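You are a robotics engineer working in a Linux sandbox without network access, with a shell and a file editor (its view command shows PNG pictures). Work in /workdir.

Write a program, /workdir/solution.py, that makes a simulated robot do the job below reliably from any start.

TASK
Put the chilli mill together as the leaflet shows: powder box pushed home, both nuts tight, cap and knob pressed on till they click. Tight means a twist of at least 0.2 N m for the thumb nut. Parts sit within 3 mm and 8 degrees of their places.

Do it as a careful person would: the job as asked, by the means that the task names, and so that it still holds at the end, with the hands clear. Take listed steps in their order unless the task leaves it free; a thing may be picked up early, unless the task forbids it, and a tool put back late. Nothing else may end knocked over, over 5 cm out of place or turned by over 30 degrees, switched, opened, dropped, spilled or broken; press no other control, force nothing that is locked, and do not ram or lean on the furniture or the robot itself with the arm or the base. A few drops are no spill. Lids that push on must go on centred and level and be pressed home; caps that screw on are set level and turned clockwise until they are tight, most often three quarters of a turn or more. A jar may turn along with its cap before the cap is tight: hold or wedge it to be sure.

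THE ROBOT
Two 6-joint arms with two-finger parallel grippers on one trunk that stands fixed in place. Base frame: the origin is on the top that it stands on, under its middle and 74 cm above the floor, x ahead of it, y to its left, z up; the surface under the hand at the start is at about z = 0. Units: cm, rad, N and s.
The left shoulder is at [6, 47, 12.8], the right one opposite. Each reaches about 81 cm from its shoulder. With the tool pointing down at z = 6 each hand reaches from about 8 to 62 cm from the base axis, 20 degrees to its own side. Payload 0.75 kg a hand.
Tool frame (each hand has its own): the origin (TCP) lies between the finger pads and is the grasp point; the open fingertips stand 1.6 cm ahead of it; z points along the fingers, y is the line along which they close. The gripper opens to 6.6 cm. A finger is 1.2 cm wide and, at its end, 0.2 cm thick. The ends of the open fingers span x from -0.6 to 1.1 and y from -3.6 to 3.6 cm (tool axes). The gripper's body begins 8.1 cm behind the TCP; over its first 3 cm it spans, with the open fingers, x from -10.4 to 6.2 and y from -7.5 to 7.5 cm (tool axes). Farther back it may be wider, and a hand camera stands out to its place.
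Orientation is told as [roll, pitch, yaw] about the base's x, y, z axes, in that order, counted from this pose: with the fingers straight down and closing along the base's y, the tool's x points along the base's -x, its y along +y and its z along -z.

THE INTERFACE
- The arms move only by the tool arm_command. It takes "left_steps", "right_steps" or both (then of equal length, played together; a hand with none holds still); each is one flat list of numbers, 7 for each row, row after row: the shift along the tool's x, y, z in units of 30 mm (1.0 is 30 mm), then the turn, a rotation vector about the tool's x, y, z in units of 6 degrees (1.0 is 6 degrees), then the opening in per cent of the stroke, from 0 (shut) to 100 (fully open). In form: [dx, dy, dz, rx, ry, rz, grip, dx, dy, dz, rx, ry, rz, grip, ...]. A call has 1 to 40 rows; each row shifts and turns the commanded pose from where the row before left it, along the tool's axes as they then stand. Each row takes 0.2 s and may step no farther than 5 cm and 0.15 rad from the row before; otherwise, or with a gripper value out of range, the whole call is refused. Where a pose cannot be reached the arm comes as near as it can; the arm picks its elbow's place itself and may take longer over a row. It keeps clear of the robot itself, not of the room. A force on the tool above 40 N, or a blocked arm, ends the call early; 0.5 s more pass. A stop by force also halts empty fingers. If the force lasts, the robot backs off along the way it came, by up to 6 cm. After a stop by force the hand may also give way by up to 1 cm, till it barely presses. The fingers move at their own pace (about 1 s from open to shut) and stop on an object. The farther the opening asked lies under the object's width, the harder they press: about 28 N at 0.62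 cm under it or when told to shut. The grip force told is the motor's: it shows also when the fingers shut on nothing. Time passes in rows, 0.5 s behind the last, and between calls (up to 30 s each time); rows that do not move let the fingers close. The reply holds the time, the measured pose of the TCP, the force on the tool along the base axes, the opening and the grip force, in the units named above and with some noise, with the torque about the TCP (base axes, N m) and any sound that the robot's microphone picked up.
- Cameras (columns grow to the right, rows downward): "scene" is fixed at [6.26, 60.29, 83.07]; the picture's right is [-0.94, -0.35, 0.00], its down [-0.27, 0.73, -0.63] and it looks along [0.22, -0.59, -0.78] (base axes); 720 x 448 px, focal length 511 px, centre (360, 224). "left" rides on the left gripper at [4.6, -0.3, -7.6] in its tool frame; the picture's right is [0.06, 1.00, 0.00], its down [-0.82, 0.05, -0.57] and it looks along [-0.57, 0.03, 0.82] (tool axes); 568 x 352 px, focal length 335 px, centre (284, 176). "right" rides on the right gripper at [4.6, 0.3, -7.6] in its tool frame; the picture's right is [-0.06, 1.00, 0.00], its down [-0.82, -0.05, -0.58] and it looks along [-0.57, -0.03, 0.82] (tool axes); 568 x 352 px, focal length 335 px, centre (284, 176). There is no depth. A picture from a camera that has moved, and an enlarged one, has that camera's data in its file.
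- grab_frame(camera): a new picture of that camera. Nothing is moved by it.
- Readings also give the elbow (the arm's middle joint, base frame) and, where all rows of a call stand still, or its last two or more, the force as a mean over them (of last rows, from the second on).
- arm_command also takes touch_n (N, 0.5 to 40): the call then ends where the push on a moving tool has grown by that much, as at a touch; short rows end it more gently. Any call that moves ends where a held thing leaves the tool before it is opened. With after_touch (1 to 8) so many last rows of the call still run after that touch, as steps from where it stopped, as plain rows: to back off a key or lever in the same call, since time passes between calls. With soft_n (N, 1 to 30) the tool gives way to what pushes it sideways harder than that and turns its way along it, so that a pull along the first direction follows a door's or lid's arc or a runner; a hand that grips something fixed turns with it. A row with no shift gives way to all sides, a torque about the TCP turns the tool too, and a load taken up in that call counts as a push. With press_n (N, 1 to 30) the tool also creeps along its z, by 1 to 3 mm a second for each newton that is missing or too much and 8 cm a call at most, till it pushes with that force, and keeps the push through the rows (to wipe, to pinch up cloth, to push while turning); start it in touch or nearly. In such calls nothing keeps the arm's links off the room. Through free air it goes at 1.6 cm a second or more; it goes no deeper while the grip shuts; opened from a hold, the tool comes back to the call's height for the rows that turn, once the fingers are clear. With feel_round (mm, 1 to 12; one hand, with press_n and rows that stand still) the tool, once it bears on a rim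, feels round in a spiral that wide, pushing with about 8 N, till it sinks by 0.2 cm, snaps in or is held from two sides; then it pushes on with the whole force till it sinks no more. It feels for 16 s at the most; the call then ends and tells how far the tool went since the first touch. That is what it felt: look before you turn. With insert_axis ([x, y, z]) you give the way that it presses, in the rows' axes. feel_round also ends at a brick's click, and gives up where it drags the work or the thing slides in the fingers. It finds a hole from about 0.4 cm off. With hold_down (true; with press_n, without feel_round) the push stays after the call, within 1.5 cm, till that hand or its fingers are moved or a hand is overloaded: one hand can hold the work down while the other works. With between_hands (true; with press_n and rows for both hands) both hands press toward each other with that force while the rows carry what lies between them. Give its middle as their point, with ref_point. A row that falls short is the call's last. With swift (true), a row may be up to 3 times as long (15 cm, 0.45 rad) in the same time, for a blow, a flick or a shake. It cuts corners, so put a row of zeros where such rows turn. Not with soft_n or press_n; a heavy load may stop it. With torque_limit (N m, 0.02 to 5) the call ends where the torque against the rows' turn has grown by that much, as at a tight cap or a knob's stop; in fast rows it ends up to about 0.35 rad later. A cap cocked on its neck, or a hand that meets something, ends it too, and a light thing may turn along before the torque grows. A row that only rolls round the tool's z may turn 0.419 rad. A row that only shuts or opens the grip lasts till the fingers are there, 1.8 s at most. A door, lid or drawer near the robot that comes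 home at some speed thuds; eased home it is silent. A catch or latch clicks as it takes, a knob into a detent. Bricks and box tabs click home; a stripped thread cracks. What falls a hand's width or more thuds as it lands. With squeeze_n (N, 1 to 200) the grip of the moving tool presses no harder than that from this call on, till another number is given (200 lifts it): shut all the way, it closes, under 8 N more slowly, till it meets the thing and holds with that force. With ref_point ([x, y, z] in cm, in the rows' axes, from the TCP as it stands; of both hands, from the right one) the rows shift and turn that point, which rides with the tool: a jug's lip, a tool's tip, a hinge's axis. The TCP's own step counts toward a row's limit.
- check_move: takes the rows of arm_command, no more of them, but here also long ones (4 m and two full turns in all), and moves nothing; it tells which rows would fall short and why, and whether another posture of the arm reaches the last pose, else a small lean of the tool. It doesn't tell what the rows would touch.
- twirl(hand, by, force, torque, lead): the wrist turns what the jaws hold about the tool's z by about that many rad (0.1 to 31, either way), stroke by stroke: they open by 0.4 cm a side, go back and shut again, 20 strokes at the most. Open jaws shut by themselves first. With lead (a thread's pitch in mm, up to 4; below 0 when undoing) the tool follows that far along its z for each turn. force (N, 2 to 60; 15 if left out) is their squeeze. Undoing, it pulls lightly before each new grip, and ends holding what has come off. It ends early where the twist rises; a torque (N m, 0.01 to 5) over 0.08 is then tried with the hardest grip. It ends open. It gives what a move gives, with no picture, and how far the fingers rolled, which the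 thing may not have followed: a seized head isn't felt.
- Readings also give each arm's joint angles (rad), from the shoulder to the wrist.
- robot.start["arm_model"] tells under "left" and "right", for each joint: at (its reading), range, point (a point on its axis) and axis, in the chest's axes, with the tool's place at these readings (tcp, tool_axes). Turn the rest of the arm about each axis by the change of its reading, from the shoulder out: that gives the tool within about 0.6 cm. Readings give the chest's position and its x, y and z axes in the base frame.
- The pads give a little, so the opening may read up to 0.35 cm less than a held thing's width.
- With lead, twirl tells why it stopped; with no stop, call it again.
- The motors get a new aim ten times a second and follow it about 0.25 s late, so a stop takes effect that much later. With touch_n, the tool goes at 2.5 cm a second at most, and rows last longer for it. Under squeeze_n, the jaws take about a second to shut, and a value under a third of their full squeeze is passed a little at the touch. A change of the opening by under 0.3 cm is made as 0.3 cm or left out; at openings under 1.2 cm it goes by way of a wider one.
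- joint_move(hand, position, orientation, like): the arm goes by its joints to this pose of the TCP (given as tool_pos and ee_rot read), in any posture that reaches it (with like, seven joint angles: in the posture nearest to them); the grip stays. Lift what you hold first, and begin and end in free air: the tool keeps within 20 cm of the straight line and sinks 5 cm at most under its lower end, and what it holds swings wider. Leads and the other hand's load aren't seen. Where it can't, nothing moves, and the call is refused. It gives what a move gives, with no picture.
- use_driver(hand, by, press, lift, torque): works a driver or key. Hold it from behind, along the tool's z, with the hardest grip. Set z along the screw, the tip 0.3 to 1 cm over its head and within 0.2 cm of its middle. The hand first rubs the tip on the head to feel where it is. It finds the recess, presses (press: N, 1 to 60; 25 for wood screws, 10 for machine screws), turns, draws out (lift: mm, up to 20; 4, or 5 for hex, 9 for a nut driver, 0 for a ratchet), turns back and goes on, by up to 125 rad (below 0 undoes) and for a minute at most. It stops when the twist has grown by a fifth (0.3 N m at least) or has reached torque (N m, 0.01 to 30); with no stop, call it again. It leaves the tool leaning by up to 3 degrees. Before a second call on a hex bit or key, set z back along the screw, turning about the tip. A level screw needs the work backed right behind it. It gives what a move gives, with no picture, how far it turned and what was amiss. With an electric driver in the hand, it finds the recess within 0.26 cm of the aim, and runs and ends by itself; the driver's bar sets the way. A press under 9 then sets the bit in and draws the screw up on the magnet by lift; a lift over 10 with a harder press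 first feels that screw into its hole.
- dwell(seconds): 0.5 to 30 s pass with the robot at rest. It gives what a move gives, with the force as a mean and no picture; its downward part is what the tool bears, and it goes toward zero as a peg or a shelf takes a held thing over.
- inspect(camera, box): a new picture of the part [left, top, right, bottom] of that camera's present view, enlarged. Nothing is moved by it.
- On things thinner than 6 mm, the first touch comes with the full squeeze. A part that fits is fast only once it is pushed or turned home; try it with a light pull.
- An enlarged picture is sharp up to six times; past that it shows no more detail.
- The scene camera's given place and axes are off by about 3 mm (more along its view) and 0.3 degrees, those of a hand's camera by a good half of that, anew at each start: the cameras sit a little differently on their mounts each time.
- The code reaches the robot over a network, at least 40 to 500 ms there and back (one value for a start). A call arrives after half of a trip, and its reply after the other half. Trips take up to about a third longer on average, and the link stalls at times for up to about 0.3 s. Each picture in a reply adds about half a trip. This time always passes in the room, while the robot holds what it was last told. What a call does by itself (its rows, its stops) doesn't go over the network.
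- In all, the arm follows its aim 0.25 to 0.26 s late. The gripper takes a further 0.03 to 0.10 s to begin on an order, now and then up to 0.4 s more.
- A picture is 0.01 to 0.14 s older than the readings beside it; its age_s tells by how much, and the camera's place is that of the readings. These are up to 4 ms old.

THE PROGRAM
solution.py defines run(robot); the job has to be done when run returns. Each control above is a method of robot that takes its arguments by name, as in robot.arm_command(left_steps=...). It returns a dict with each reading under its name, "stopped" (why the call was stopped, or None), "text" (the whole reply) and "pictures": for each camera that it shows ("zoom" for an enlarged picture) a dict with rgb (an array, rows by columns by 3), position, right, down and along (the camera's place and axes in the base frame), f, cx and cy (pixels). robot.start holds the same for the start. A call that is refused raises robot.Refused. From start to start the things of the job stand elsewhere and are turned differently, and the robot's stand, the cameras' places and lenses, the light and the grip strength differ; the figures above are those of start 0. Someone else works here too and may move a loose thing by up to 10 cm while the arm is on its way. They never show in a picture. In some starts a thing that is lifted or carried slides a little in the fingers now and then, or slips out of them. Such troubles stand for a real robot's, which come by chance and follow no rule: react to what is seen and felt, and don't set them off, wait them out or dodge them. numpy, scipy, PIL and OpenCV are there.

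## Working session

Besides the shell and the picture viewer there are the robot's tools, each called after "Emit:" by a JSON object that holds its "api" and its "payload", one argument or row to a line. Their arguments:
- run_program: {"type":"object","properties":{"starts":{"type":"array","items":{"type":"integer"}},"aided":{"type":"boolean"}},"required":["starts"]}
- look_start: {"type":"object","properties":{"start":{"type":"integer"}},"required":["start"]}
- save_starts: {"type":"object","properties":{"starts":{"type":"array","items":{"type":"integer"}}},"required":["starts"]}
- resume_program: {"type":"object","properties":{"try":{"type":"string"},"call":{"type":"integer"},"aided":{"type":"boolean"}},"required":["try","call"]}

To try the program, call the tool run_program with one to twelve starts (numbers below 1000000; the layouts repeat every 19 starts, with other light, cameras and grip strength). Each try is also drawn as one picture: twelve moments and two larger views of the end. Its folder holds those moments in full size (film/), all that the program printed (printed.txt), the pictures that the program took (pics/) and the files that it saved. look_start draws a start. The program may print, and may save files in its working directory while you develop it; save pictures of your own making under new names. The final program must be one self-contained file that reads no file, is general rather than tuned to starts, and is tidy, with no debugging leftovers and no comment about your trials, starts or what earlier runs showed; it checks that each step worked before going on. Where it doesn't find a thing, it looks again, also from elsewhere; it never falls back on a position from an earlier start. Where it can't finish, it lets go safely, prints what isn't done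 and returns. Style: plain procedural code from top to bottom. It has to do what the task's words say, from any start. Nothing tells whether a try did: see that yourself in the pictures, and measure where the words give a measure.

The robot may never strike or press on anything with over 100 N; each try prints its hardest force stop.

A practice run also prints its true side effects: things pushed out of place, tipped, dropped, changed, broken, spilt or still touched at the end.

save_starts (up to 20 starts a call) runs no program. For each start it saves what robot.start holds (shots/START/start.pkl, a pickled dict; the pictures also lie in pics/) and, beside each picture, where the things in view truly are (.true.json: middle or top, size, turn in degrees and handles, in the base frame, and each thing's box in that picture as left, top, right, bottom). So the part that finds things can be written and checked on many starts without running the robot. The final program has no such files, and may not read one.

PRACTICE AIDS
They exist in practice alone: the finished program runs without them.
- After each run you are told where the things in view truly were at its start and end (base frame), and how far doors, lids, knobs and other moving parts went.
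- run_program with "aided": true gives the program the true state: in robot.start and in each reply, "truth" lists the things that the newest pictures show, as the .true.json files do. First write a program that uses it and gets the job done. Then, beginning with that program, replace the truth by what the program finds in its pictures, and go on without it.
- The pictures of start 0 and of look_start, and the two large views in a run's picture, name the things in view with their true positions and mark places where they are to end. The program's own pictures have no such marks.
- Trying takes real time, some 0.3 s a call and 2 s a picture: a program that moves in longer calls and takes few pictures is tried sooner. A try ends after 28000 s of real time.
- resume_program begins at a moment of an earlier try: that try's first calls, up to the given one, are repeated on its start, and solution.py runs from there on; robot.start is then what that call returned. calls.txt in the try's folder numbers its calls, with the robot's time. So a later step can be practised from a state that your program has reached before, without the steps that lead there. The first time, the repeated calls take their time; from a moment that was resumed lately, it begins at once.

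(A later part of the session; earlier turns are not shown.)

```bash
cd /workdir; awk '$1>=180 && $1<=416' runs/052_start11/log.txt | grep -v "seen\|grip \|SAVED" | sed -E 's/ +/ /g' | cut -c1-215
```

```text
 182 251 gauge ring (-0.03 0.00 9.27 y45.1 t0.4) -> 0.62/98 (-0.05 -0.06 9.20 y45.2 t0.3) 0.62/100 (-0.05 -0.06 9.20 y45.4 t0.6) REL [ 0.02 -0.2 ] y-42 t1 z[9.0, 11.2] r0.66/230 l0.51/93
 190 274 enter 0.80 True in 8 calls (-0.03 0.21 8.21 y44.7 t0.4) [-0.8, -3.3, 6.9] 3.99
 192 276 lowered (-0.04 0.25 8.04 y45.0 t0.6) [-4.8, 3.1, 10.1] 3.99
 194 276 gauge ring (-0.04 0.25 8.04 y45.0 t0.6) -> 0.24/25 (-0.07 0.14 7.84 y44.9 t0.5) 0.52/66 (-0.07 -0.04 8.23 y44.9 t10.2) REL [-0.01 0.1 ] y-43 t12 z[7.5, 10.8] r0.63/223 l0.51/93
 194 276 LIFTOFF
 199 282 gauge ring (-0.41 -0.14 11.74 y45.3 t9.7) -> 0.27/41 (-0.43 -0.13 11.75 y45.3 t9.6) 0.66/102 (-0.35 0.39 11.64 y45.7 t1.1) REL [-0.32 0.17] y-43 t2 z[11.5, 13.7] r0.68/248 l0.72/174
 206 288 gauge ring (-0.03 0.06 9.23 y45.3 t0.1) -> 0.63/98 (-0.03 -0.01 9.17 y45.3 t0.3) 0.62/97 (-0.03 -0.01 9.17 y45.3 t0.4) REL [ 0.01 -0.1 ] y-44 t1 z[9.0, 11.2] r0.66/232 l0.55/98
 209 292 enter 0.80 True in 3 calls (0.01 0.03 8.24 y44.9 t0.4) [-0.2, -0.3, 3.0] 3.99
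 211 294 lowered (0.02 -0.00 7.85 y44.9 t0.2) [0.6, 0.5, 2.5] 3.99
 213 294 gauge ring (0.02 -0.00 7.85 y44.9 t0.2) -> 0.74/74 (0.01 -0.02 7.85 y45.0 t0.2) 0.73/74 (0.01 -0.03 7.85 y44.9 t0.1) REL [ 0.01 -0.1 ] y-44 t1 z[7.7, 9.9] r0.67/240 l0.50/89
 219 302 meas ring (0.00 0.00 7.80 y45.0 t0.0) -> 0.59/62 (-0.00 -0.07 7.79 y45.0 t0.5) REL [ 0.01 -0.1 ] y-44 t0 z[7.7, 9.8] r0.69/272 l0.66/171
 219 302 meas ring (0.00 0.00 7.80 y45.0 t0.0) -> 0.64/67 (-0.00 -0.03 7.80 y45.0 t1.2) REL [ 0.01 -0.1 ] y-44 t0 z[7.7, 9.8] r0.69/272 l0.66/171
 219 302 == ring REL [ 0.01 -0.1 ] y-44 t0 z[7.7, 9.8]
 233 326 grasp hopper 0.25 True 0.32
 239 337 gauge hopper (-0.07 0.11 13.19 y67.6 t0.1) -> 0.71/148 (-0.14 -0.17 13.00 y67.5 t0.7) 0.70/147 (-0.14 -0.18 13.00 y67.8 t0.8) REL [-0.09 -0.11] y-14 t1 z[12.7, 17.7] r0.68/268 l0.66/114
 246 345 gauge hopper (-0.02 0.03 10.67 y67.3 t0.2) -> 0.63/128 (-0.10 0.03 10.54 y67.4 t0.4) 0.64/129 (-0.12 0.03 10.53 y67.4 t0.6) REL [ 0. -0.] y-15 t0 z[10.4, 15.2] r0.65/225 l0.71/102
 249 350 enter 1.30 True in 3 calls (0.04 -0.01 9.55 y67.6 t0.2) [0.0, 0.1, 2.9] 0.27
 251 354 lowered (0.05 0.04 8.65 y67.7 t0.1) [1.8, -0.7, 11.6] 0.27
 253 354 gauge hopper (0.05 0.04 8.65 y67.7 t0.1) -> 0.80/160 (0.01 -0.03 8.59 y67.7 t0.4) 0.80/159 (0.00 -0.03 8.59 y67.7 t0.5) REL [0.1 0.01] y-14 t0 z[8.5, 13.3] r0.67/219 l0.60/93
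 259 362 meas hopper (0.00 0.00 8.60 y67.5 t0.0) -> 0.75/150 (0.05 0.02 8.61 y67.5 t0.4) REL [ 0.11 -0.09] y-14 t0 z[8.5, 13.3] r0.57/244 l0.51/128
 259 362 meas hopper (0.00 0.00 8.60 y67.5 t0.0) -> 0.74/149 (0.05 0.02 8.61 y67.5 t0.4) REL [ 0.11 -0.09] y-14 t0 z[8.5, 13.3] r0.57/244 l0.51/128
 259 362 == hopper REL [ 0.11 -0.09] y-14 t0 z[8.5, 13.3]
 262 372 mill l 0.60 185 s1.3 [-0.18 -0.33 0.14] (17.91 -0.56 0.06 y175.7 t0.3) ([17.8, -0.6, 7.9], 175.0)
 277 394 grasp bar 2.4 True 2.37
 282 404 mill l 0.59 218 s3.0 [-0.15 0.13 0.19] (17.91 -0.29 0.19 y175.8 t0.9) ([17.8, -0.4, 8.0], 175.0)
 283 404 gauge bar (-0.05 -0.17 20.04 y179.7 t0.5) -> 0.50/109 (-0.05 0.02 19.95 y179.6 t0.5) 0.70/154 (-0.03 0.08 19.97 y179.4 t6.1) REL [ 0.01 -0.1 ] y0 t7 z[19.7, 20.9] l0.58/212 r0.73/59
 285 406 mill l 0.60 221 s2.9 [-0.13 0.16 0.19] (17.93 -0.27 0.19 y175.8 t0.8) ([17.8, -0.3, 8.0], 175.0)
 286 406 gauge bar (-0.14 0.08 19.85 y179.8 t0.8) -> 0.66/144 (-0.04 0.17 19.89 y-179.9 t0.5) 0.67/152 (-0.04 0.19 19.89 y-179.7 t1.0) REL [ 0. -0.] y1 t1 z[19.9, 20.6] l0.59/218 r0.71/61
 297 433 enter 5.75 False in 11 calls (-0.03 -0.01 19.44 y-179.9 t0.2) [0.1, -3.8, 4.3] 2.37
 297 433 LIFTOFF
 301 497 mill l 0.59 218 s2.0 [-0.15 0.06 0.11] (17.92 -0.36 0.11 y175.8 t0.7) ([17.8, -0.5, 7.9], 175.0)
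 302 497 gauge bar (-0.02 -0.12 20.27 y-179.8 t0.8) -> 0.73/160 (-0.02 -0.27 20.46 y-179.6 t0.9) 0.76/177 (-0.02 -0.29 20.47 y-180.0 t1.3) REL [ 0.04 -0.5 ] y1 t1 z[20.3, 21.2] l0.59/218 r0.73/64
 304 500 mill l 0.55 204 s2.0 [-0.14 0.07 0.11] (17.92 -0.35 0.11 y175.8 t0.7) ([17.8, -0.5, 7.9], 175.0)
 305 500 gauge bar (0.00 -0.25 20.41 y-179.9 t0.3) -> 0.68/151 (0.04 -0.25 20.45 y179.7 t0.5) 0.71/162 (0.05 -0.25 20.45 y179.7 t0.5) REL [ 0.04 -0.5 ] y1 t1 z[20.3, 21.1] l0.55/203 r0.71/60
 312 510 enter 5.75 True in 7 calls (-0.03 0.06 19.17 y179.9 t0.4) [3.5, 8.6, 5.1] 2.37
 316 515 enter 4.35 True in 4 calls (0.04 0.05 17.81 y-179.8 t0.8) [2.1, 4.3, 6.7] 2.37
 322 522 enter 2.75 True in 6 calls (0.01 0.34 15.90 y-180.0 t2.3) [-3.2, -18.2, 6.6] 2.37
 328 538 enter 1.85 True in 6 calls (0.04 0.11 14.88 y-179.2 t1.9) [-0.3, -10.2, 10.8] 2.35
 330 542 lowered (0.02 0.06 14.66 y-179.1 t0.4) [0.9, -10.4, 33.8] 2.33
 331 542 mill l 0.45 114 s2.2 [-0.09 0.2 0.18] (17.97 -0.22 0.18 y175.8 t0.4) ([17.8, -0.2, 8.0], 175.0)
 332 542 gauge bar (0.02 0.06 14.66 y-179.1 t0.4) -> 0.17/18 (0.07 -0.06 14.36 y-179.0 t1.0) 0.84/89 (-0.10 0.07 15.04 y-178.1 t11.2) REL [-0.12 0.19] y4 t10 z[13.8, 16.8] l0.43/111
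 332 542 LIFTOFF
 337 550 gauge bar (0.02 -0.15 20.64 y-178.1 t11.4) -> 0.27/57 (0.34 -0.09 20.50 y-178.8 t12.6) 0.86/178 (0.03 -0.15 20.71 y179.5 t16.4) REL [ 0.02 -0.2 ] y1 t16 z[18.8, 23.3] l0.41/153 r0.64/55
 339 555 mill l 0.56 108 s2.1 [-0.37 -1.02 0.17] None ([17.8, -0.4, 7.9], 175.0)
 340 555 gauge bar (0.21 -0.02 20.41 y-179.6 t0.7) -> 0.72/144 (0.31 -0.09 20.49 y-179.3 t0.5) 0.73/147 (0.33 -0.09 20.49 y-179.2 t0.4) REL [ 0.32 -0.17] y1 t1 z[20.4, 21.1] l0.41/150 r0.62/54
 348 567 enter 5.75 True in 8 calls (0.06 -0.02 19.34 y180.0 t0.5) [-0.8, -8.6, -4.0] 2.33
 352 572 enter 4.35 True in 4 calls (-0.02 0.03 17.92 y-179.8 t0.8) [0.4, 2.7, 2.1] 2.33
 357 578 enter 2.75 True in 5 calls (0.01 -0.02 16.31 y179.9 t0.6) [0.8, 3.5, 2.1] 2.33
 360 581 enter 1.85 True in 3 calls (0.01 0.03 15.31 y-179.8 t0.6) [0.6, 3.1, 3.3] 2.33
 362 585 lowered (-0.01 -0.11 14.61 y-179.7 t1.2) [-1.8, -1.9, 12.8] 2.12
 364 585 gauge bar (-0.01 -0.11 14.61 y-179.7 t1.2) -> 0.26/26 (-0.10 -0.21 14.39 y-179.8 t1.3) 0.88/90 (0.00 -0.07 14.86 y178.8 t7.6) REL [ 0.12 -0.19] y3 t10 z[13.7, 16.6] l0.46/113
 364 585 LIFTOFF
 367 591 ! arm_command {} ['stopped in row 8 (right hand): the arm was blocked; cp is now the measured one'] 'stopped in row 8 (right hand): the arm was blocked; the com
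 369 596 mill l 0.23 56 s10.2 [ 0.06 -1.04 0.14] None ([17.6, -0.6, 7.9], 171.0)
 370 596 gauge bar (0.13 -0.07 20.13 y-179.7 t0.8) -> 0.51/45 (-0.00 -0.37 20.51 y-178.4 t0.5) 0.84/81 (-0.20 -0.36 20.04 y-177.1 t9.6) REL [ 0.06 -0.4 ] y7 t12 z[18.5, 22.1] r0.44/34
 372 600 mill l 0.21 51 s10.1 [ 0.28 -0.47 0.67] None ([17.6, -0.6, 7.9], 171.0)
 373 600 gauge bar (-0.04 0.15 20.27 y-179.7 t0.8) -> 0.77/75 (0.02 0.08 20.30 y-179.7 t0.8) 0.83/79 (0.03 0.07 20.31 y-179.7 t1.6) REL [0.2 0.03] y5 t3 z[19.9, 21.3] r0.48/42
 377 608 enter 5.75 True in 4 calls (-0.05 -0.00 19.21 y179.9 t0.3) [1.1, 2.3, 1.7] 2.21
 381 613 enter 4.35 True in 4 calls (0.01 -0.00 17.70 y179.8 t0.7) [1.3, 3.8, 1.8] 2.21
 385 618 enter 2.75 True in 4 calls (0.03 0.04 16.15 y-179.8 t0.8) [2.2, 4.4, 2.0] 2.21
 392 638 enter 1.85 True in 7 calls (-0.06 0.01 15.48 y179.6 t0.1) [1.0, 3.2, 11.6] 2.1
 394 641 lowered (-0.02 -0.04 13.82 y-179.9 t0.4) [2.3, 7.6, 15.6] 1.78
 395 641 mill l 0.51 123 s9.5 [-0.3 -0.14 0.1 ] (17.90 -0.54 0.07 y171.1 t0.5) ([17.6, -0.6, 7.9], 171.0)
 396 641 gauge bar (-0.02 -0.04 13.82 y-179.9 t0.4) -> 0.17/17 (-0.02 -0.12 13.89 y-175.2 t0.7) 0.76/77 (0.15 -0.02 15.83 y-175.9 t3.3) REL [ 0.11 -0.08] y5 t4 z[15.6, 16.6] l0.50/120
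 402 651 mill l 0.48 169 s2.2 [-0.2 0.07 0.1 ] (17.88 -0.46 0.10 y170.9 t0.8) ([17.6, -0.6, 7.9], 171.0)
 403 651 meas bar (0.00 0.00 13.85 y180.0 t0.0) -> 0.40/49 (0.02 0.32 14.48 y-179.2 t1.8) REL [0.1 0.02] y5 t0 z[15.7, 16.4] l0.48/168
 403 651 meas bar (0.00 0.00 13.85 y180.0 t0.0) -> 0.84/114 (0.16 0.09 15.80 y-178.3 t1.7) REL [0.1 0.02] y5 t0 z[15.7, 16.4] l0.48/168
 404 651 mill l 0.49 172 s2.1 [-0.19 0.07 0.1 ] (17.88 -0.45 0.10 y171.0 t0.7) ([17.6, -0.6, 7.9], 171.0)
 405 651 meas bar (0.00 0.00 13.85 y180.0 t0.0) -> 0.39/48 (0.03 0.29 14.49 y-179.1 t1.9) REL [0.1 0.02] y5 t0 z[15.7, 16.4] l0.48/169
 405 651 meas bar (0.00 0.00 13.85 y180.0 t0.0) -> 0.87/118 (0.17 0.08 15.81 y-177.0 t1.1) REL [0.1 0.02] y5 t0 z[15.7, 16.4] l0.48/169
 405 651 AGAIN
 414 665 TROUBLE <run_path>.Trouble: the bar is not in its place
```

```bash
cd /workdir; for s in 14 15; do echo S$s; awk '/== hopper/{f=1} f{print} /== bar/{exit}' runs/052_start$s/log.txt | grep -v "seen\|SAVED\|meas\|mill l" | sed -E 's/ +/ /g' | cut -c1-200; done; for s in 0 1 2 3 7 17; do echo S$s; awk '/== hopper/{f=1} f{print} /== bar/{exit}' runs/052_start$s/log.txt | grep "gauge\|enter [12]" | sed -E 's/ +/ /g; s/\) [0-9.]+\/[0-9]+ \([^)]*\) REL/) REL/' | cut -c1-150; done
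```

```text
S14
 256 379 == hopper REL [ 0.02 -0.1 ] y-48 t0 z[8.5, 13.3]
 261 393 grip bar (39.66 -20.83 1.04 y89.2 t0.7) ([40.0, -21.0, 1.6], -90.0, 0, [1.2, 1.9], '@261') <39.68 -20.63 2.14 y89.2 t0.7> cost 0.2 crowd 0.0
 277 418 grasp bar 2.4 True 2.37
 283 431 grip bar (39.36 -20.95 1.00 y88.9 t0.9) ([39.7, -21.1, 1.6], -90.0, 0, [1.2, 1.9], '@283') <39.38 -20.75 2.10 y88.9 t0.9> cost 0.2 crowd 0.0
 298 455 grasp bar 2.4 True 2.37
 303 463 gauge bar (0.06 -0.16 20.40 y179.9 t0.5) -> 0.72/154 (0.21 -0.35 20.51 y180.0 t0.8) 0.71/153 (0.22 -0.34 20.52 y180.0 t2.4) REL [ 0.13 -0.18] y0 t2 z[20.4, 21.2] l0.49/183 r0.59/43
 306 467 gauge bar (0.06 -0.18 19.94 y180.0 t0.4) -> 0.71/151 (0.05 -0.13 20.00 y-180.0 t0.5) 0.71/152 (0.05 -0.11 20.01 y-180.0 t2.0) REL [0. 0.] y0 t2 z[19.9, 20.7] l0.48/179 r0.61/47
 308 472 enter 5.75 True in 2 calls (-0.06 -0.02 19.26 y-180.0 t0.1) [3.8, 14.7, 3.4] 2.37
 312 477 enter 4.35 True in 4 calls (0.04 0.01 17.71 y-179.9 t0.2) [4.3, 13.7, 2.6] 2.37
 321 564 enter 2.75 False in 9 calls (0.04 -0.06 16.76 y179.9 t0.2) [0.4, 0.4, 1.0] 2.37
 321 564 LIFTOFF
 326 569 gauge bar (-0.19 -0.02 19.93 y179.7 t0.8) -> 0.74/157 (-0.21 0.04 19.98 y179.5 t1.0) 0.75/159 (-0.21 0.05 19.98 y179.5 t2.0) REL [-0.23 0.17] y0 t2 z[19.9, 20.7] l0.50/183 r0.63/46
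 329 573 gauge bar (-0.19 -0.07 20.07 y179.7 t0.5) -> 0.77/167 (-0.17 -0.09 20.10 y179.7 t0.6) 0.73/157 (-0.17 -0.08 20.10 y179.8 t1.7) REL [-0.21 0.07] y0 t1 z[20.0, 20.8] l0.51/188 r0.65/47
 331 578 enter 5.75 True in 2 calls (0.05 0.04 19.16 y-179.9 t0.1) [4.4, 14.1, 2.0] 2.37
 335 583 enter 4.35 True in 4 calls (-0.00 -0.01 17.73 y-179.8 t0.2) [4.2, 12.9, 2.3] 2.37
 343 599 enter 2.75 True in 8 calls (0.14 0.26 16.37 y179.7 t0.8) [-1.6, -3.8, -3.9] 2.37
 348 605 enter 1.85 True in 5 calls (-0.00 0.03 15.45 y-179.9 t0.1) [-2.1, -8.0, -2.1] 2.37
 350 609 lowered (-0.04 -0.12 13.85 y179.8 t0.2) [2.5, 5.3, 10.3] 2.37
 352 609 gauge bar (-0.04 -0.12 13.85 y179.8 t0.2) -> 0.65/116 (-0.06 -0.09 13.87 y-180.0 t0.4) 0.72/129 (-0.06 -0.11 13.88 y-180.0 t2.4) REL [0. 0.] y0 t1 z[13.8, 14.5] l0.44/105 r0.51/93
 358 618 == bar REL [0. 0.] y0 t0 z[13.8, 14.5]
S15
 234 303 == hopper REL [0. 0.] y-47 t0 z[8.5, 13.3]
 239 313 grip bar (45.70 -25.92 1.16 y89.9 t0.9) ([45.0, -26.0, 1.6], -90.0, 0, [1.2, 1.9], '@239') <45.71 -25.72 2.26 y89.9 t0.9> cost 0.2 crowd 0.0
 251 331 grasp bar 2.4 True 2.38
 256 339 gauge bar (0.26 0.18 20.48 y179.7 t0.3) -> 0.57/121 (0.33 0.20 20.42 y179.4 t0.4) 0.80/170 (0.33 0.24 20.39 y179.3 t5.7) REL [0.28 0.15] y-1 t5 z[20.1, 21.2] l0.63/232 r0.91/81
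 259 342 gauge bar (0.22 -0.04 20.04 y180.0 t0.9) -> 0.69/146 (0.20 -0.04 20.05 y-179.9 t0.3) 0.87/184 (0.22 -0.06 20.05 y-179.9 t2.2) REL [ 0.21 -0.06] y0 t4 z[19.8, 20.7] l0.64/233 r0.90/79
 266 364 enter 5.75 False in 7 calls (0.01 0.02 19.60 y-179.6 t1.5) [-1.9, -6.1, -5.1] 2.38
 266 364 LIFTOFF
 270 367 gauge bar (-0.01 0.03 20.38 y-179.6 t1.6) -> 0.86/182 (-0.03 0.00 20.40 y-179.6 t2.0) 0.85/180 (-0.02 -0.00 20.39 y-179.6 t2.5) REL [-0.1 -0.02] y0 t3 z[20.2, 21.0] l0.62/230 r0.91/77
 273 370 gauge bar (0.00 0.03 20.33 y180.0 t0.3) -> 0.86/182 (-0.05 -0.00 20.32 y180.0 t0.6) 0.86/183 (-0.05 -0.01 20.32 y180.0 t1.0) REL [-0.1 -0.02] y0 t2 z[20.1, 21.0] l0.62/226 r0.90/78
 277 376 enter 5.75 True in 4 calls (0.01 0.02 19.17 y179.9 t0.3) [0.7, 2.7, 1.6] 2.38
 282 381 enter 4.35 True in 5 calls (-0.00 -0.02 17.85 y-179.8 t0.5) [0.5, 1.9, 2.2] 2.38
 287 387 enter 2.75 True in 5 calls (-0.06 -0.02 16.18 y179.6 t0.7) [0.4, 2.3, 2.2] 2.38
 289 389 enter 1.85 True in 2 calls (0.07 0.01 15.30 y-179.8 t0.7) [0.0, 2.7, 1.3] 2.38
 291 392 lowered (0.04 0.02 13.93 y-180.0 t0.6) [-0.4, 3.6, 11.7] 2.38
 293 392 gauge bar (0.04 0.02 13.93 y-180.0 t0.6) -> 0.75/136 (0.05 -0.01 13.92 y179.8 t0.2) 0.84/152 (0.04 -0.03 13.93 y179.6 t1.5) REL [0. 0.] y0 t1 z[13.8, 14.5] l0.60/140 r0.72/143
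 299 400 == bar REL [0. 0.] y0 t0 z[13.8, 14.5]
S0
 290 436 gauge bar (-0.09 -0.05 20.30 y-179.9 t0.6) -> 0.75/163 (-0.07 -0.11 20.02 y-180.0 t1.0) REL [-0.1 -0.01] y1 t1 z[19.8, 20.6] l0.50/185 r0.67/
 293 440 gauge bar (0.03 -0.04 19.65 y-180.0 t0.9) -> 0.71/151 (0.03 -0.01 19.70 y-179.9 t0.6) REL [-0.01 0.1 ] y1 t1 z[19.5, 20.3] l0.49/179 r0.72/56
 304 455 enter 2.75 True in 4 calls (-0.05 0.02 16.27 y179.9 t0.6) [3.4, 10.4, 1.6] 2.38
 308 460 enter 1.85 True in 4 calls (0.03 -0.03 15.44 y-179.8 t0.9) [3.0, 10.8, 4.7] 2.38
 312 463 gauge bar (-0.01 -0.13 13.92 y-179.9 t2.5) -> 0.63/113 (-0.02 -0.01 13.90 y-179.9 t2.6) REL [0. 0.] y0 t3 z[13.8, 14.6] l0.48/117 r0.55/104
S1
 285 376 gauge bar (0.10 0.01 20.45 y179.4 t0.4) -> 0.51/111 (0.02 -0.04 20.48 y179.2 t0.5) REL [0.1 0.02] y-1 t7 z[20.2, 21.4] l0.68/249 r0.87/70
 288 379 gauge bar (0.14 -0.08 20.13 y-179.7 t0.5) -> 0.79/191 (0.16 -0.07 20.14 y-179.7 t0.6) REL [ 0.11 -0.08] y1 t0 z[20.0, 20.8] l0.68/252 r0.80/6
 300 395 enter 2.75 True in 5 calls (0.02 0.10 16.13 y179.8 t0.6) [2.5, 10.5, 1.8] 2.39
 302 397 enter 1.85 True in 2 calls (0.04 -0.04 15.36 y-179.7 t1.2) [3.0, 7.9, 1.7] 2.39
 306 400 gauge bar (-0.03 -0.06 13.93 y180.0 t2.2) -> 0.72/135 (-0.01 -0.07 13.95 y-179.8 t2.7) REL [-0.1 -0.02] y0 t3 z[13.8, 14.6] l0.66/158 r0.64/1
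S2
 260 313 gauge bar (0.23 0.31 20.42 y179.6 t0.6) -> 0.67/145 (0.37 0.04 20.29 y179.9 t1.0) REL [0.3 0.05] y-1 t3 z[20.0, 21.0] l0.58/211 r0.94/86
 263 345 gauge bar (0.15 -0.06 20.24 y-179.9 t0.2) -> 0.82/177 (0.09 0.01 20.24 y-179.9 t0.2) REL [ 0. -0.] y0 t1 z[20.1, 20.9] l0.58/214 r0.91/83
 275 359 enter 2.75 True in 5 calls (-0.01 -0.08 16.29 y-180.0 t0.6) [2.8, 11.2, 1.1] 2.37
 279 364 enter 1.85 True in 4 calls (-0.02 0.05 15.35 y180.0 t0.7) [3.5, 10.8, 0.4] 2.37
 283 367 gauge bar (0.01 0.02 13.97 y-179.9 t1.4) -> 0.81/140 (-0.03 0.04 13.92 y-179.8 t1.9) REL [-0.1 -0.02] y0 t3 z[13.8, 14.6] l0.60/141 r0.75/144
S3
 267 376 gauge bar (-0.11 0.18 20.55 y179.8 t0.5) -> 0.66/143 (-0.14 0.15 20.59 y179.6 t1.1) REL [-0.15 0.28] y-1 t3 z[20.4, 21.3] l0.68/257 r0.88/65
 270 380 gauge bar (-0.07 -0.18 19.86 y179.6 t0.9) -> 0.79/169 (-0.06 -0.16 19.89 y179.7 t0.9) REL [-0.08 -0.11] y-1 t1 z[19.7, 20.5] l0.68/251 r0.80/
 282 395 enter 2.75 True in 5 calls (-0.04 -0.04 16.32 y180.0 t0.9) [3.8, 11.4, 0.9] 2.36
 285 399 enter 1.85 True in 3 calls (0.01 0.00 15.42 y-180.0 t1.0) [2.1, 9.5, 0.9] 2.36
 289 402 gauge bar (-0.01 0.01 13.94 y179.8 t2.1) -> 0.89/154 (-0.03 -0.01 13.93 y179.9 t2.4) REL [-0.11 0.08] y-1 t3 z[13.8, 14.6] l0.65/153 r0.65/11
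S7
 292 370 gauge bar (0.12 -0.19 20.36 y179.6 t0.5) -> 0.50/108 (0.30 -0.26 20.44 y179.4 t1.7) REL [ 0.24 -0.15] y0 t2 z[20.2, 21.2] l0.53/195 r0.75/61
 295 373 gauge bar (0.03 -0.10 20.07 y179.4 t0.8) -> 0.64/139 (-0.00 -0.13 20.10 y179.7 t0.9) REL [-0. -0.] y0 t1 z[19.9, 20.7] l0.51/187 r0.79/66
 307 387 enter 2.75 True in 6 calls (-0.07 0.02 16.15 y180.0 t1.1) [3.8, 10.3, 2.2] 2.38
 309 390 enter 1.85 True in 2 calls (0.03 -0.09 15.38 y-179.9 t1.5) [3.7, 11.2, 1.5] 2.38
 313 393 gauge bar (0.01 -0.08 13.97 y179.9 t2.5) -> 0.66/114 (-0.03 -0.03 13.90 y179.8 t2.6) REL [-0.02 0.1 ] y0 t4 z[13.8, 14.6] l0.55/130 r0.55/106
S17
 287 438 gauge bar (0.12 0.06 20.50 y179.7 t0.5) -> 0.53/114 (0.19 -0.05 20.32 y179.7 t0.5) REL [0.2 0.02] y-1 t7 z[19.9, 21.1] l0.51/188 r0.85/71
 290 442 gauge bar (0.21 -0.19 20.14 y-179.8 t0.4) -> 0.67/146 (0.17 -0.23 20.17 y-179.8 t0.4) REL [ 0.22 -0.17] y0 t0 z[20.0, 20.8] l0.52/193 r0.89/8
 304 467 enter 2.75 True in 7 calls (-0.05 0.03 16.37 y-180.0 t2.0) [0.1, 5.7, -1.0] 2.41
 308 472 enter 1.85 True in 4 calls (0.07 -0.08 15.28 y179.9 t0.7) [-2.4, -7.1, -4.0] 2.37
 312 475 gauge bar (0.01 -0.19 13.89 y-180.0 t0.6) -> 0.62/113 (-0.02 0.02 13.97 y179.8 t0.5) REL [ 0.01 -0.1 ] y0 t5 z[13.8, 14.7] l0.50/121 r0.48/92
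```

```bash
cd /workdir && ls && wc -l src/*.py dev/hooks.py && cat build.sh && cat src/00_head.py src/10_geometry.py
```

```text
__pycache__
build.sh
dev
pics
runs
shots
solution.py
src
src_049
start0
     5 src/00_head.py
    82 src/10_geometry.py
   109 src/20_shapes.py
   329 src/30_vision.py
   308 src/40_arms.py
   104 src/50_calib.py
   232 src/60_finding.py
   112 src/65_mill.py
   230 src/70_taking.py
   125 src/75_fitting.py
   281 src/80_steps.py
    62 src/90_run.py
   157 dev/hooks.py
  2136 total
#!/bin/bash
# usage: build.sh [dev files...]   (no arguments: the clean program)
cd /workdir
cat src/*.py > solution.py
if [ $# -gt 0 ]; then cat dev/hooks.py >> solution.py; for f in "$@"; do cat dev/$f >> solution.py; done; fi
python3 -m py_compile solution.py && wc -l solution.py
import cv2
import numpy as np
from scipy.interpolate import CubicSpline
from scipy.spatial.transform import Rotation

# ---------------------------------------------------------------- geometry

UP = np.array([0.0, 0.0, 1.0])


def turn(vector):
    return Rotation.from_rotvec(vector).as_matrix()


def turn_of(matrix):
    return Rotation.from_matrix(matrix).as_rotvec()


def frame(origin=(0, 0, 0), axes=None, yaw=0.0):
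    pose = np.eye(4)
    pose[:3, :3] = turn(yaw * UP) if axes is None else axes
    pose[:3, 3] = origin
    return pose


def inverse(pose):
    return frame(-pose[:3, :3].T @ pose[:3, 3], pose[:3, :3].T)


def carry(pose, points):
    return np.asarray(points, float) @ pose[:3, :3].T + pose[:3, 3]


def shifted(pose, shift):
    return frame(shift) @ pose


def twisted(pose, twist):
    """The pose shifted by twist[:3] and turned about its own origin by twist[3:]."""
    return frame(pose[:3, 3] + twist[:3], turn(twist[3:]) @ pose[:3, :3])


def twist_between(first, second):
    return np.r_[second[:3, 3] - first[:3, 3], turn_of(second[:3, :3] @ first[:3, :3].T)]


def yaw_of(pose):
    return np.arctan2(pose[1, 0] - pose[0, 1], pose[0, 0] + pose[1, 1])


def tilt_of(pose):
    return np.arccos(np.clip(abs(pose[2, 2]), 0, 1))


def wrap(angle, period=2 * np.pi):
    return (angle + period / 2) % period - period / 2


def heading(angle):
    return np.array([np.cos(angle), np.sin(angle), 0.0])


def unit(vector):
    return vector / (np.linalg.norm(vector, axis=-1, keepdims=True) + 1e-12)


def cross_matrix(v):
    return np.array([[0, -v[2], v[1]], [v[2], 0, -v[0]], [-v[1], v[0], 0]])


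def square_up(axes):
    u, _, v = np.linalg.svd(axes)
    return u @ v


def lever(arm):
    """Maps a twist about one point to the same motion told about a point `arm` farther on."""
    matrix = np.eye(6)
    matrix[:3, 3:] = -cross_matrix(arm)
    return matrix


def spread(shift, angle):
    """Covariance of a twist from its standard deviations, one or three for each half."""
    return np.diag(np.r_[np.broadcast_to(shift, 3), np.broadcast_to(angle, 3)] ** 2.0)
```

```bash
cd /workdir && cat src/75_fitting.py
```

```text
# ---------------------------------------------------------------- bringing a held part to its seat

def watch_mill(hand, point):
    """Set this hand's camera on a point of the mill, from its own side, while the other hand works there."""
    make_room(other(hand))
    yaw = yaw_of(mill_place()) + SIDE[hand] * np.pi / 2
    leans = (0.3, 0.4, 0.5) if point[2] < 8 else (0.6, 0.5, 0.7, 0.4)
    if not any(watch(hand, carry(mill_place(), point), yaw + swing, 31, leans) for swing in (0, 0.3, -0.3)):
        raise Trouble("the %s hand cannot watch the mill" % hand)
    set_mill_place(mill_place(), 0.5, 0.03)
    if sight_mill(look(hand)) is None:
        raise Trouble("the mill is not to be seen")
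    state["watcher"] = (hand, point)


def anchor(view):
    """Set the view's camera so that it shows the mill just where that is taken to be, if it shows enough of it."""
    found = fit_mill(view)
    if found["share"] < 0.4 or found["count"] < 25:
        return False
    view["camera"] = mill_place() @ inverse(found["pose"]) @ view["camera"]
    return True


def both_views(hand):
    """An enlarged view from the other hand, which watches, and this hand's own: those that show the mill."""
    watched = look(other(hand), carry(mill_place(), state["watcher"][1]), 1.8)
    sight_mill(watched, learning=False)
    return [view for view in (watched, look(hand)) if anchor(view)]


def measure(views, name, guess, doubt):
    return fit(views, SHAPES[kind_of(name)], guess, doubt, lambda view: in_the_way(view, name) + [(built(name), mill_place())])


def grip_doubt(hand, slip):
    """The doubt of the held part's pose: a little all round, and `slip` in the plane of the finger pads.

    The box's droop is left out: it shows badly from behind, and the mill's ledge takes it up."""
    rocking = 0 if state["arms"][hand]["held"]["name"] == "box" else slip / 8
    motion = lever(held_pose(hand)[:3, 3] - tool(hand)[:3, 3]) @ np.kron(np.eye(2), tool(hand)[:3, :3])
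    return spread(0.12, 0.006) + motion @ spread((slip, 0, slip), (rocking, slip / 4, slip / 12)) @ motion.T


def gauge(hand):
    """Measure how the held part lies toward the mill; tells whether it was seen in the hand."""
    held, views = state["arms"][hand]["held"], both_views(hand)
    firm, slipped = (measure(views, held["name"], held_pose(hand), grip_doubt(hand, slip)) for slip in (0.04, 0.4))
    found = slipped if slipped["share"] > firm["share"] + 0.08 else firm
    seen = holds(hand, held["width"]) and found["share"] > 0.38 and found["count"] > 11
    if seen:
        held["pose"] = inverse(tool(hand)) @ found["pose"]
    return seen


def above(hand, seat, height):
    """The tool's pose that holds the part that high over its seat."""
    return tool_for(hand, shifted(mill_place() @ seat, height * UP))


def height_over(hand, seat):
    return held_pose(hand)[2, 3] - seat[2, 3]


def bring(hand, name, seat):
    """Carry the held part in from the hand's own side, to hang over its seat."""
    hover = above(hand, seat, PARTS[kind_of(name)]["over"])
    travel(hand, shifted(hover, -8 * SIDE[hand] * mill_place()[:3, 1]), hover[2, 3])
    slide(hand, hover, step=2.0)
    view = look(hand)
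    found = fit_mill(view)
    if found["share"] > 0.55 and found["count"] > 25:
        learn(view, found)


def foot(hand):
    return state["arms"][hand]["held"]["pose"][:3, 3]


def sink(hand, seat, height, step, within, give):
    """Creep down till the held part is that high over its seat, keeping its foot over the seat."""
    count = max(1, int(np.ceil((height_over(hand, seat) - height) / step)))
    creep(hand, above(hand, seat, height), foot(hand), gaps=step * np.arange(count)[::-1], within=within, give=give)


def enter(hand, seat, mouth, wide, swing):
    """Lower the held part into a fit that begins `mouth` over its seat.

    On the rim it is rubbed round lightly, in circles of up to `wide`, and turned to and fro by up to `swing`."""
    sink(hand, seat, mouth + 0.15, 0.35, 0.1 if wide >= 0.25 else 0.3, 0.04)
    nudge(hand, [above(hand, seat, mouth - depth) for depth in (0.1, 0.4)], foot(hand), give=0.03, rest=1)
    for share in (0.0, 0.3, 0.55, 0.8, 1.0):
        height = height_over(hand, seat)
        if height < mouth - 0.22:
            return True
        ring = [shifted(seat, share * wide * heading(angle)) @ frame(yaw=share * swing * np.sin(angle))
                for angle in np.linspace(0, 2 * np.pi, 14 if share else 0)]
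        poses = [above(hand, place, height - (0.1 if share else 0.25)) for place in ring + [seat]]
        nudge(hand, poses, foot(hand), RUBBING if share else FINE, 0.06, rest=1)
    return height_over(hand, seat) < mouth - 0.22


def lower(hand, seat, height):
    """Go straight down from where the fit has taken the part, till it is that high over its seat."""
    goal = shifted(tool(hand), (height - height_over(hand, seat)) * UP)
    nudge(hand, line(tool(hand), goal, 0.4), foot(hand))
    nudge(hand, [goal], foot(hand), give=0.03, rest=1)


def seated(hand, name, seat, proud=0.0):
    """Look, twice if need be, whether the part lies at its seat or up to `proud` over it; if so, note where it is."""
    seat = shifted(seat, proud / 2 * UP)
    for _ in range(2):
        views = both_views(hand)
        close, askew = (measure(views, name, mill_place() @ seat, doubt)
                        for doubt in (spread(0.2, 0.025), spread((0.25, 0.25, 0.6), (0.13, 0.13, 0.1))))
        found = askew if askew["share"] > close["share"] + 0.1 else close
        pose = inverse(mill_place()) @ found["pose"]
        miss = pose[:3, 3] - seat[:3, 3]
        if found["share"] > 0.38 and np.linalg.norm(miss[:2]) < 0.27 and abs(miss[2]) < 0.35 + proud / 2 and tilt_of(pose) < 0.1:
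            state["fitted"][name] = pose
            return True
    return False
```

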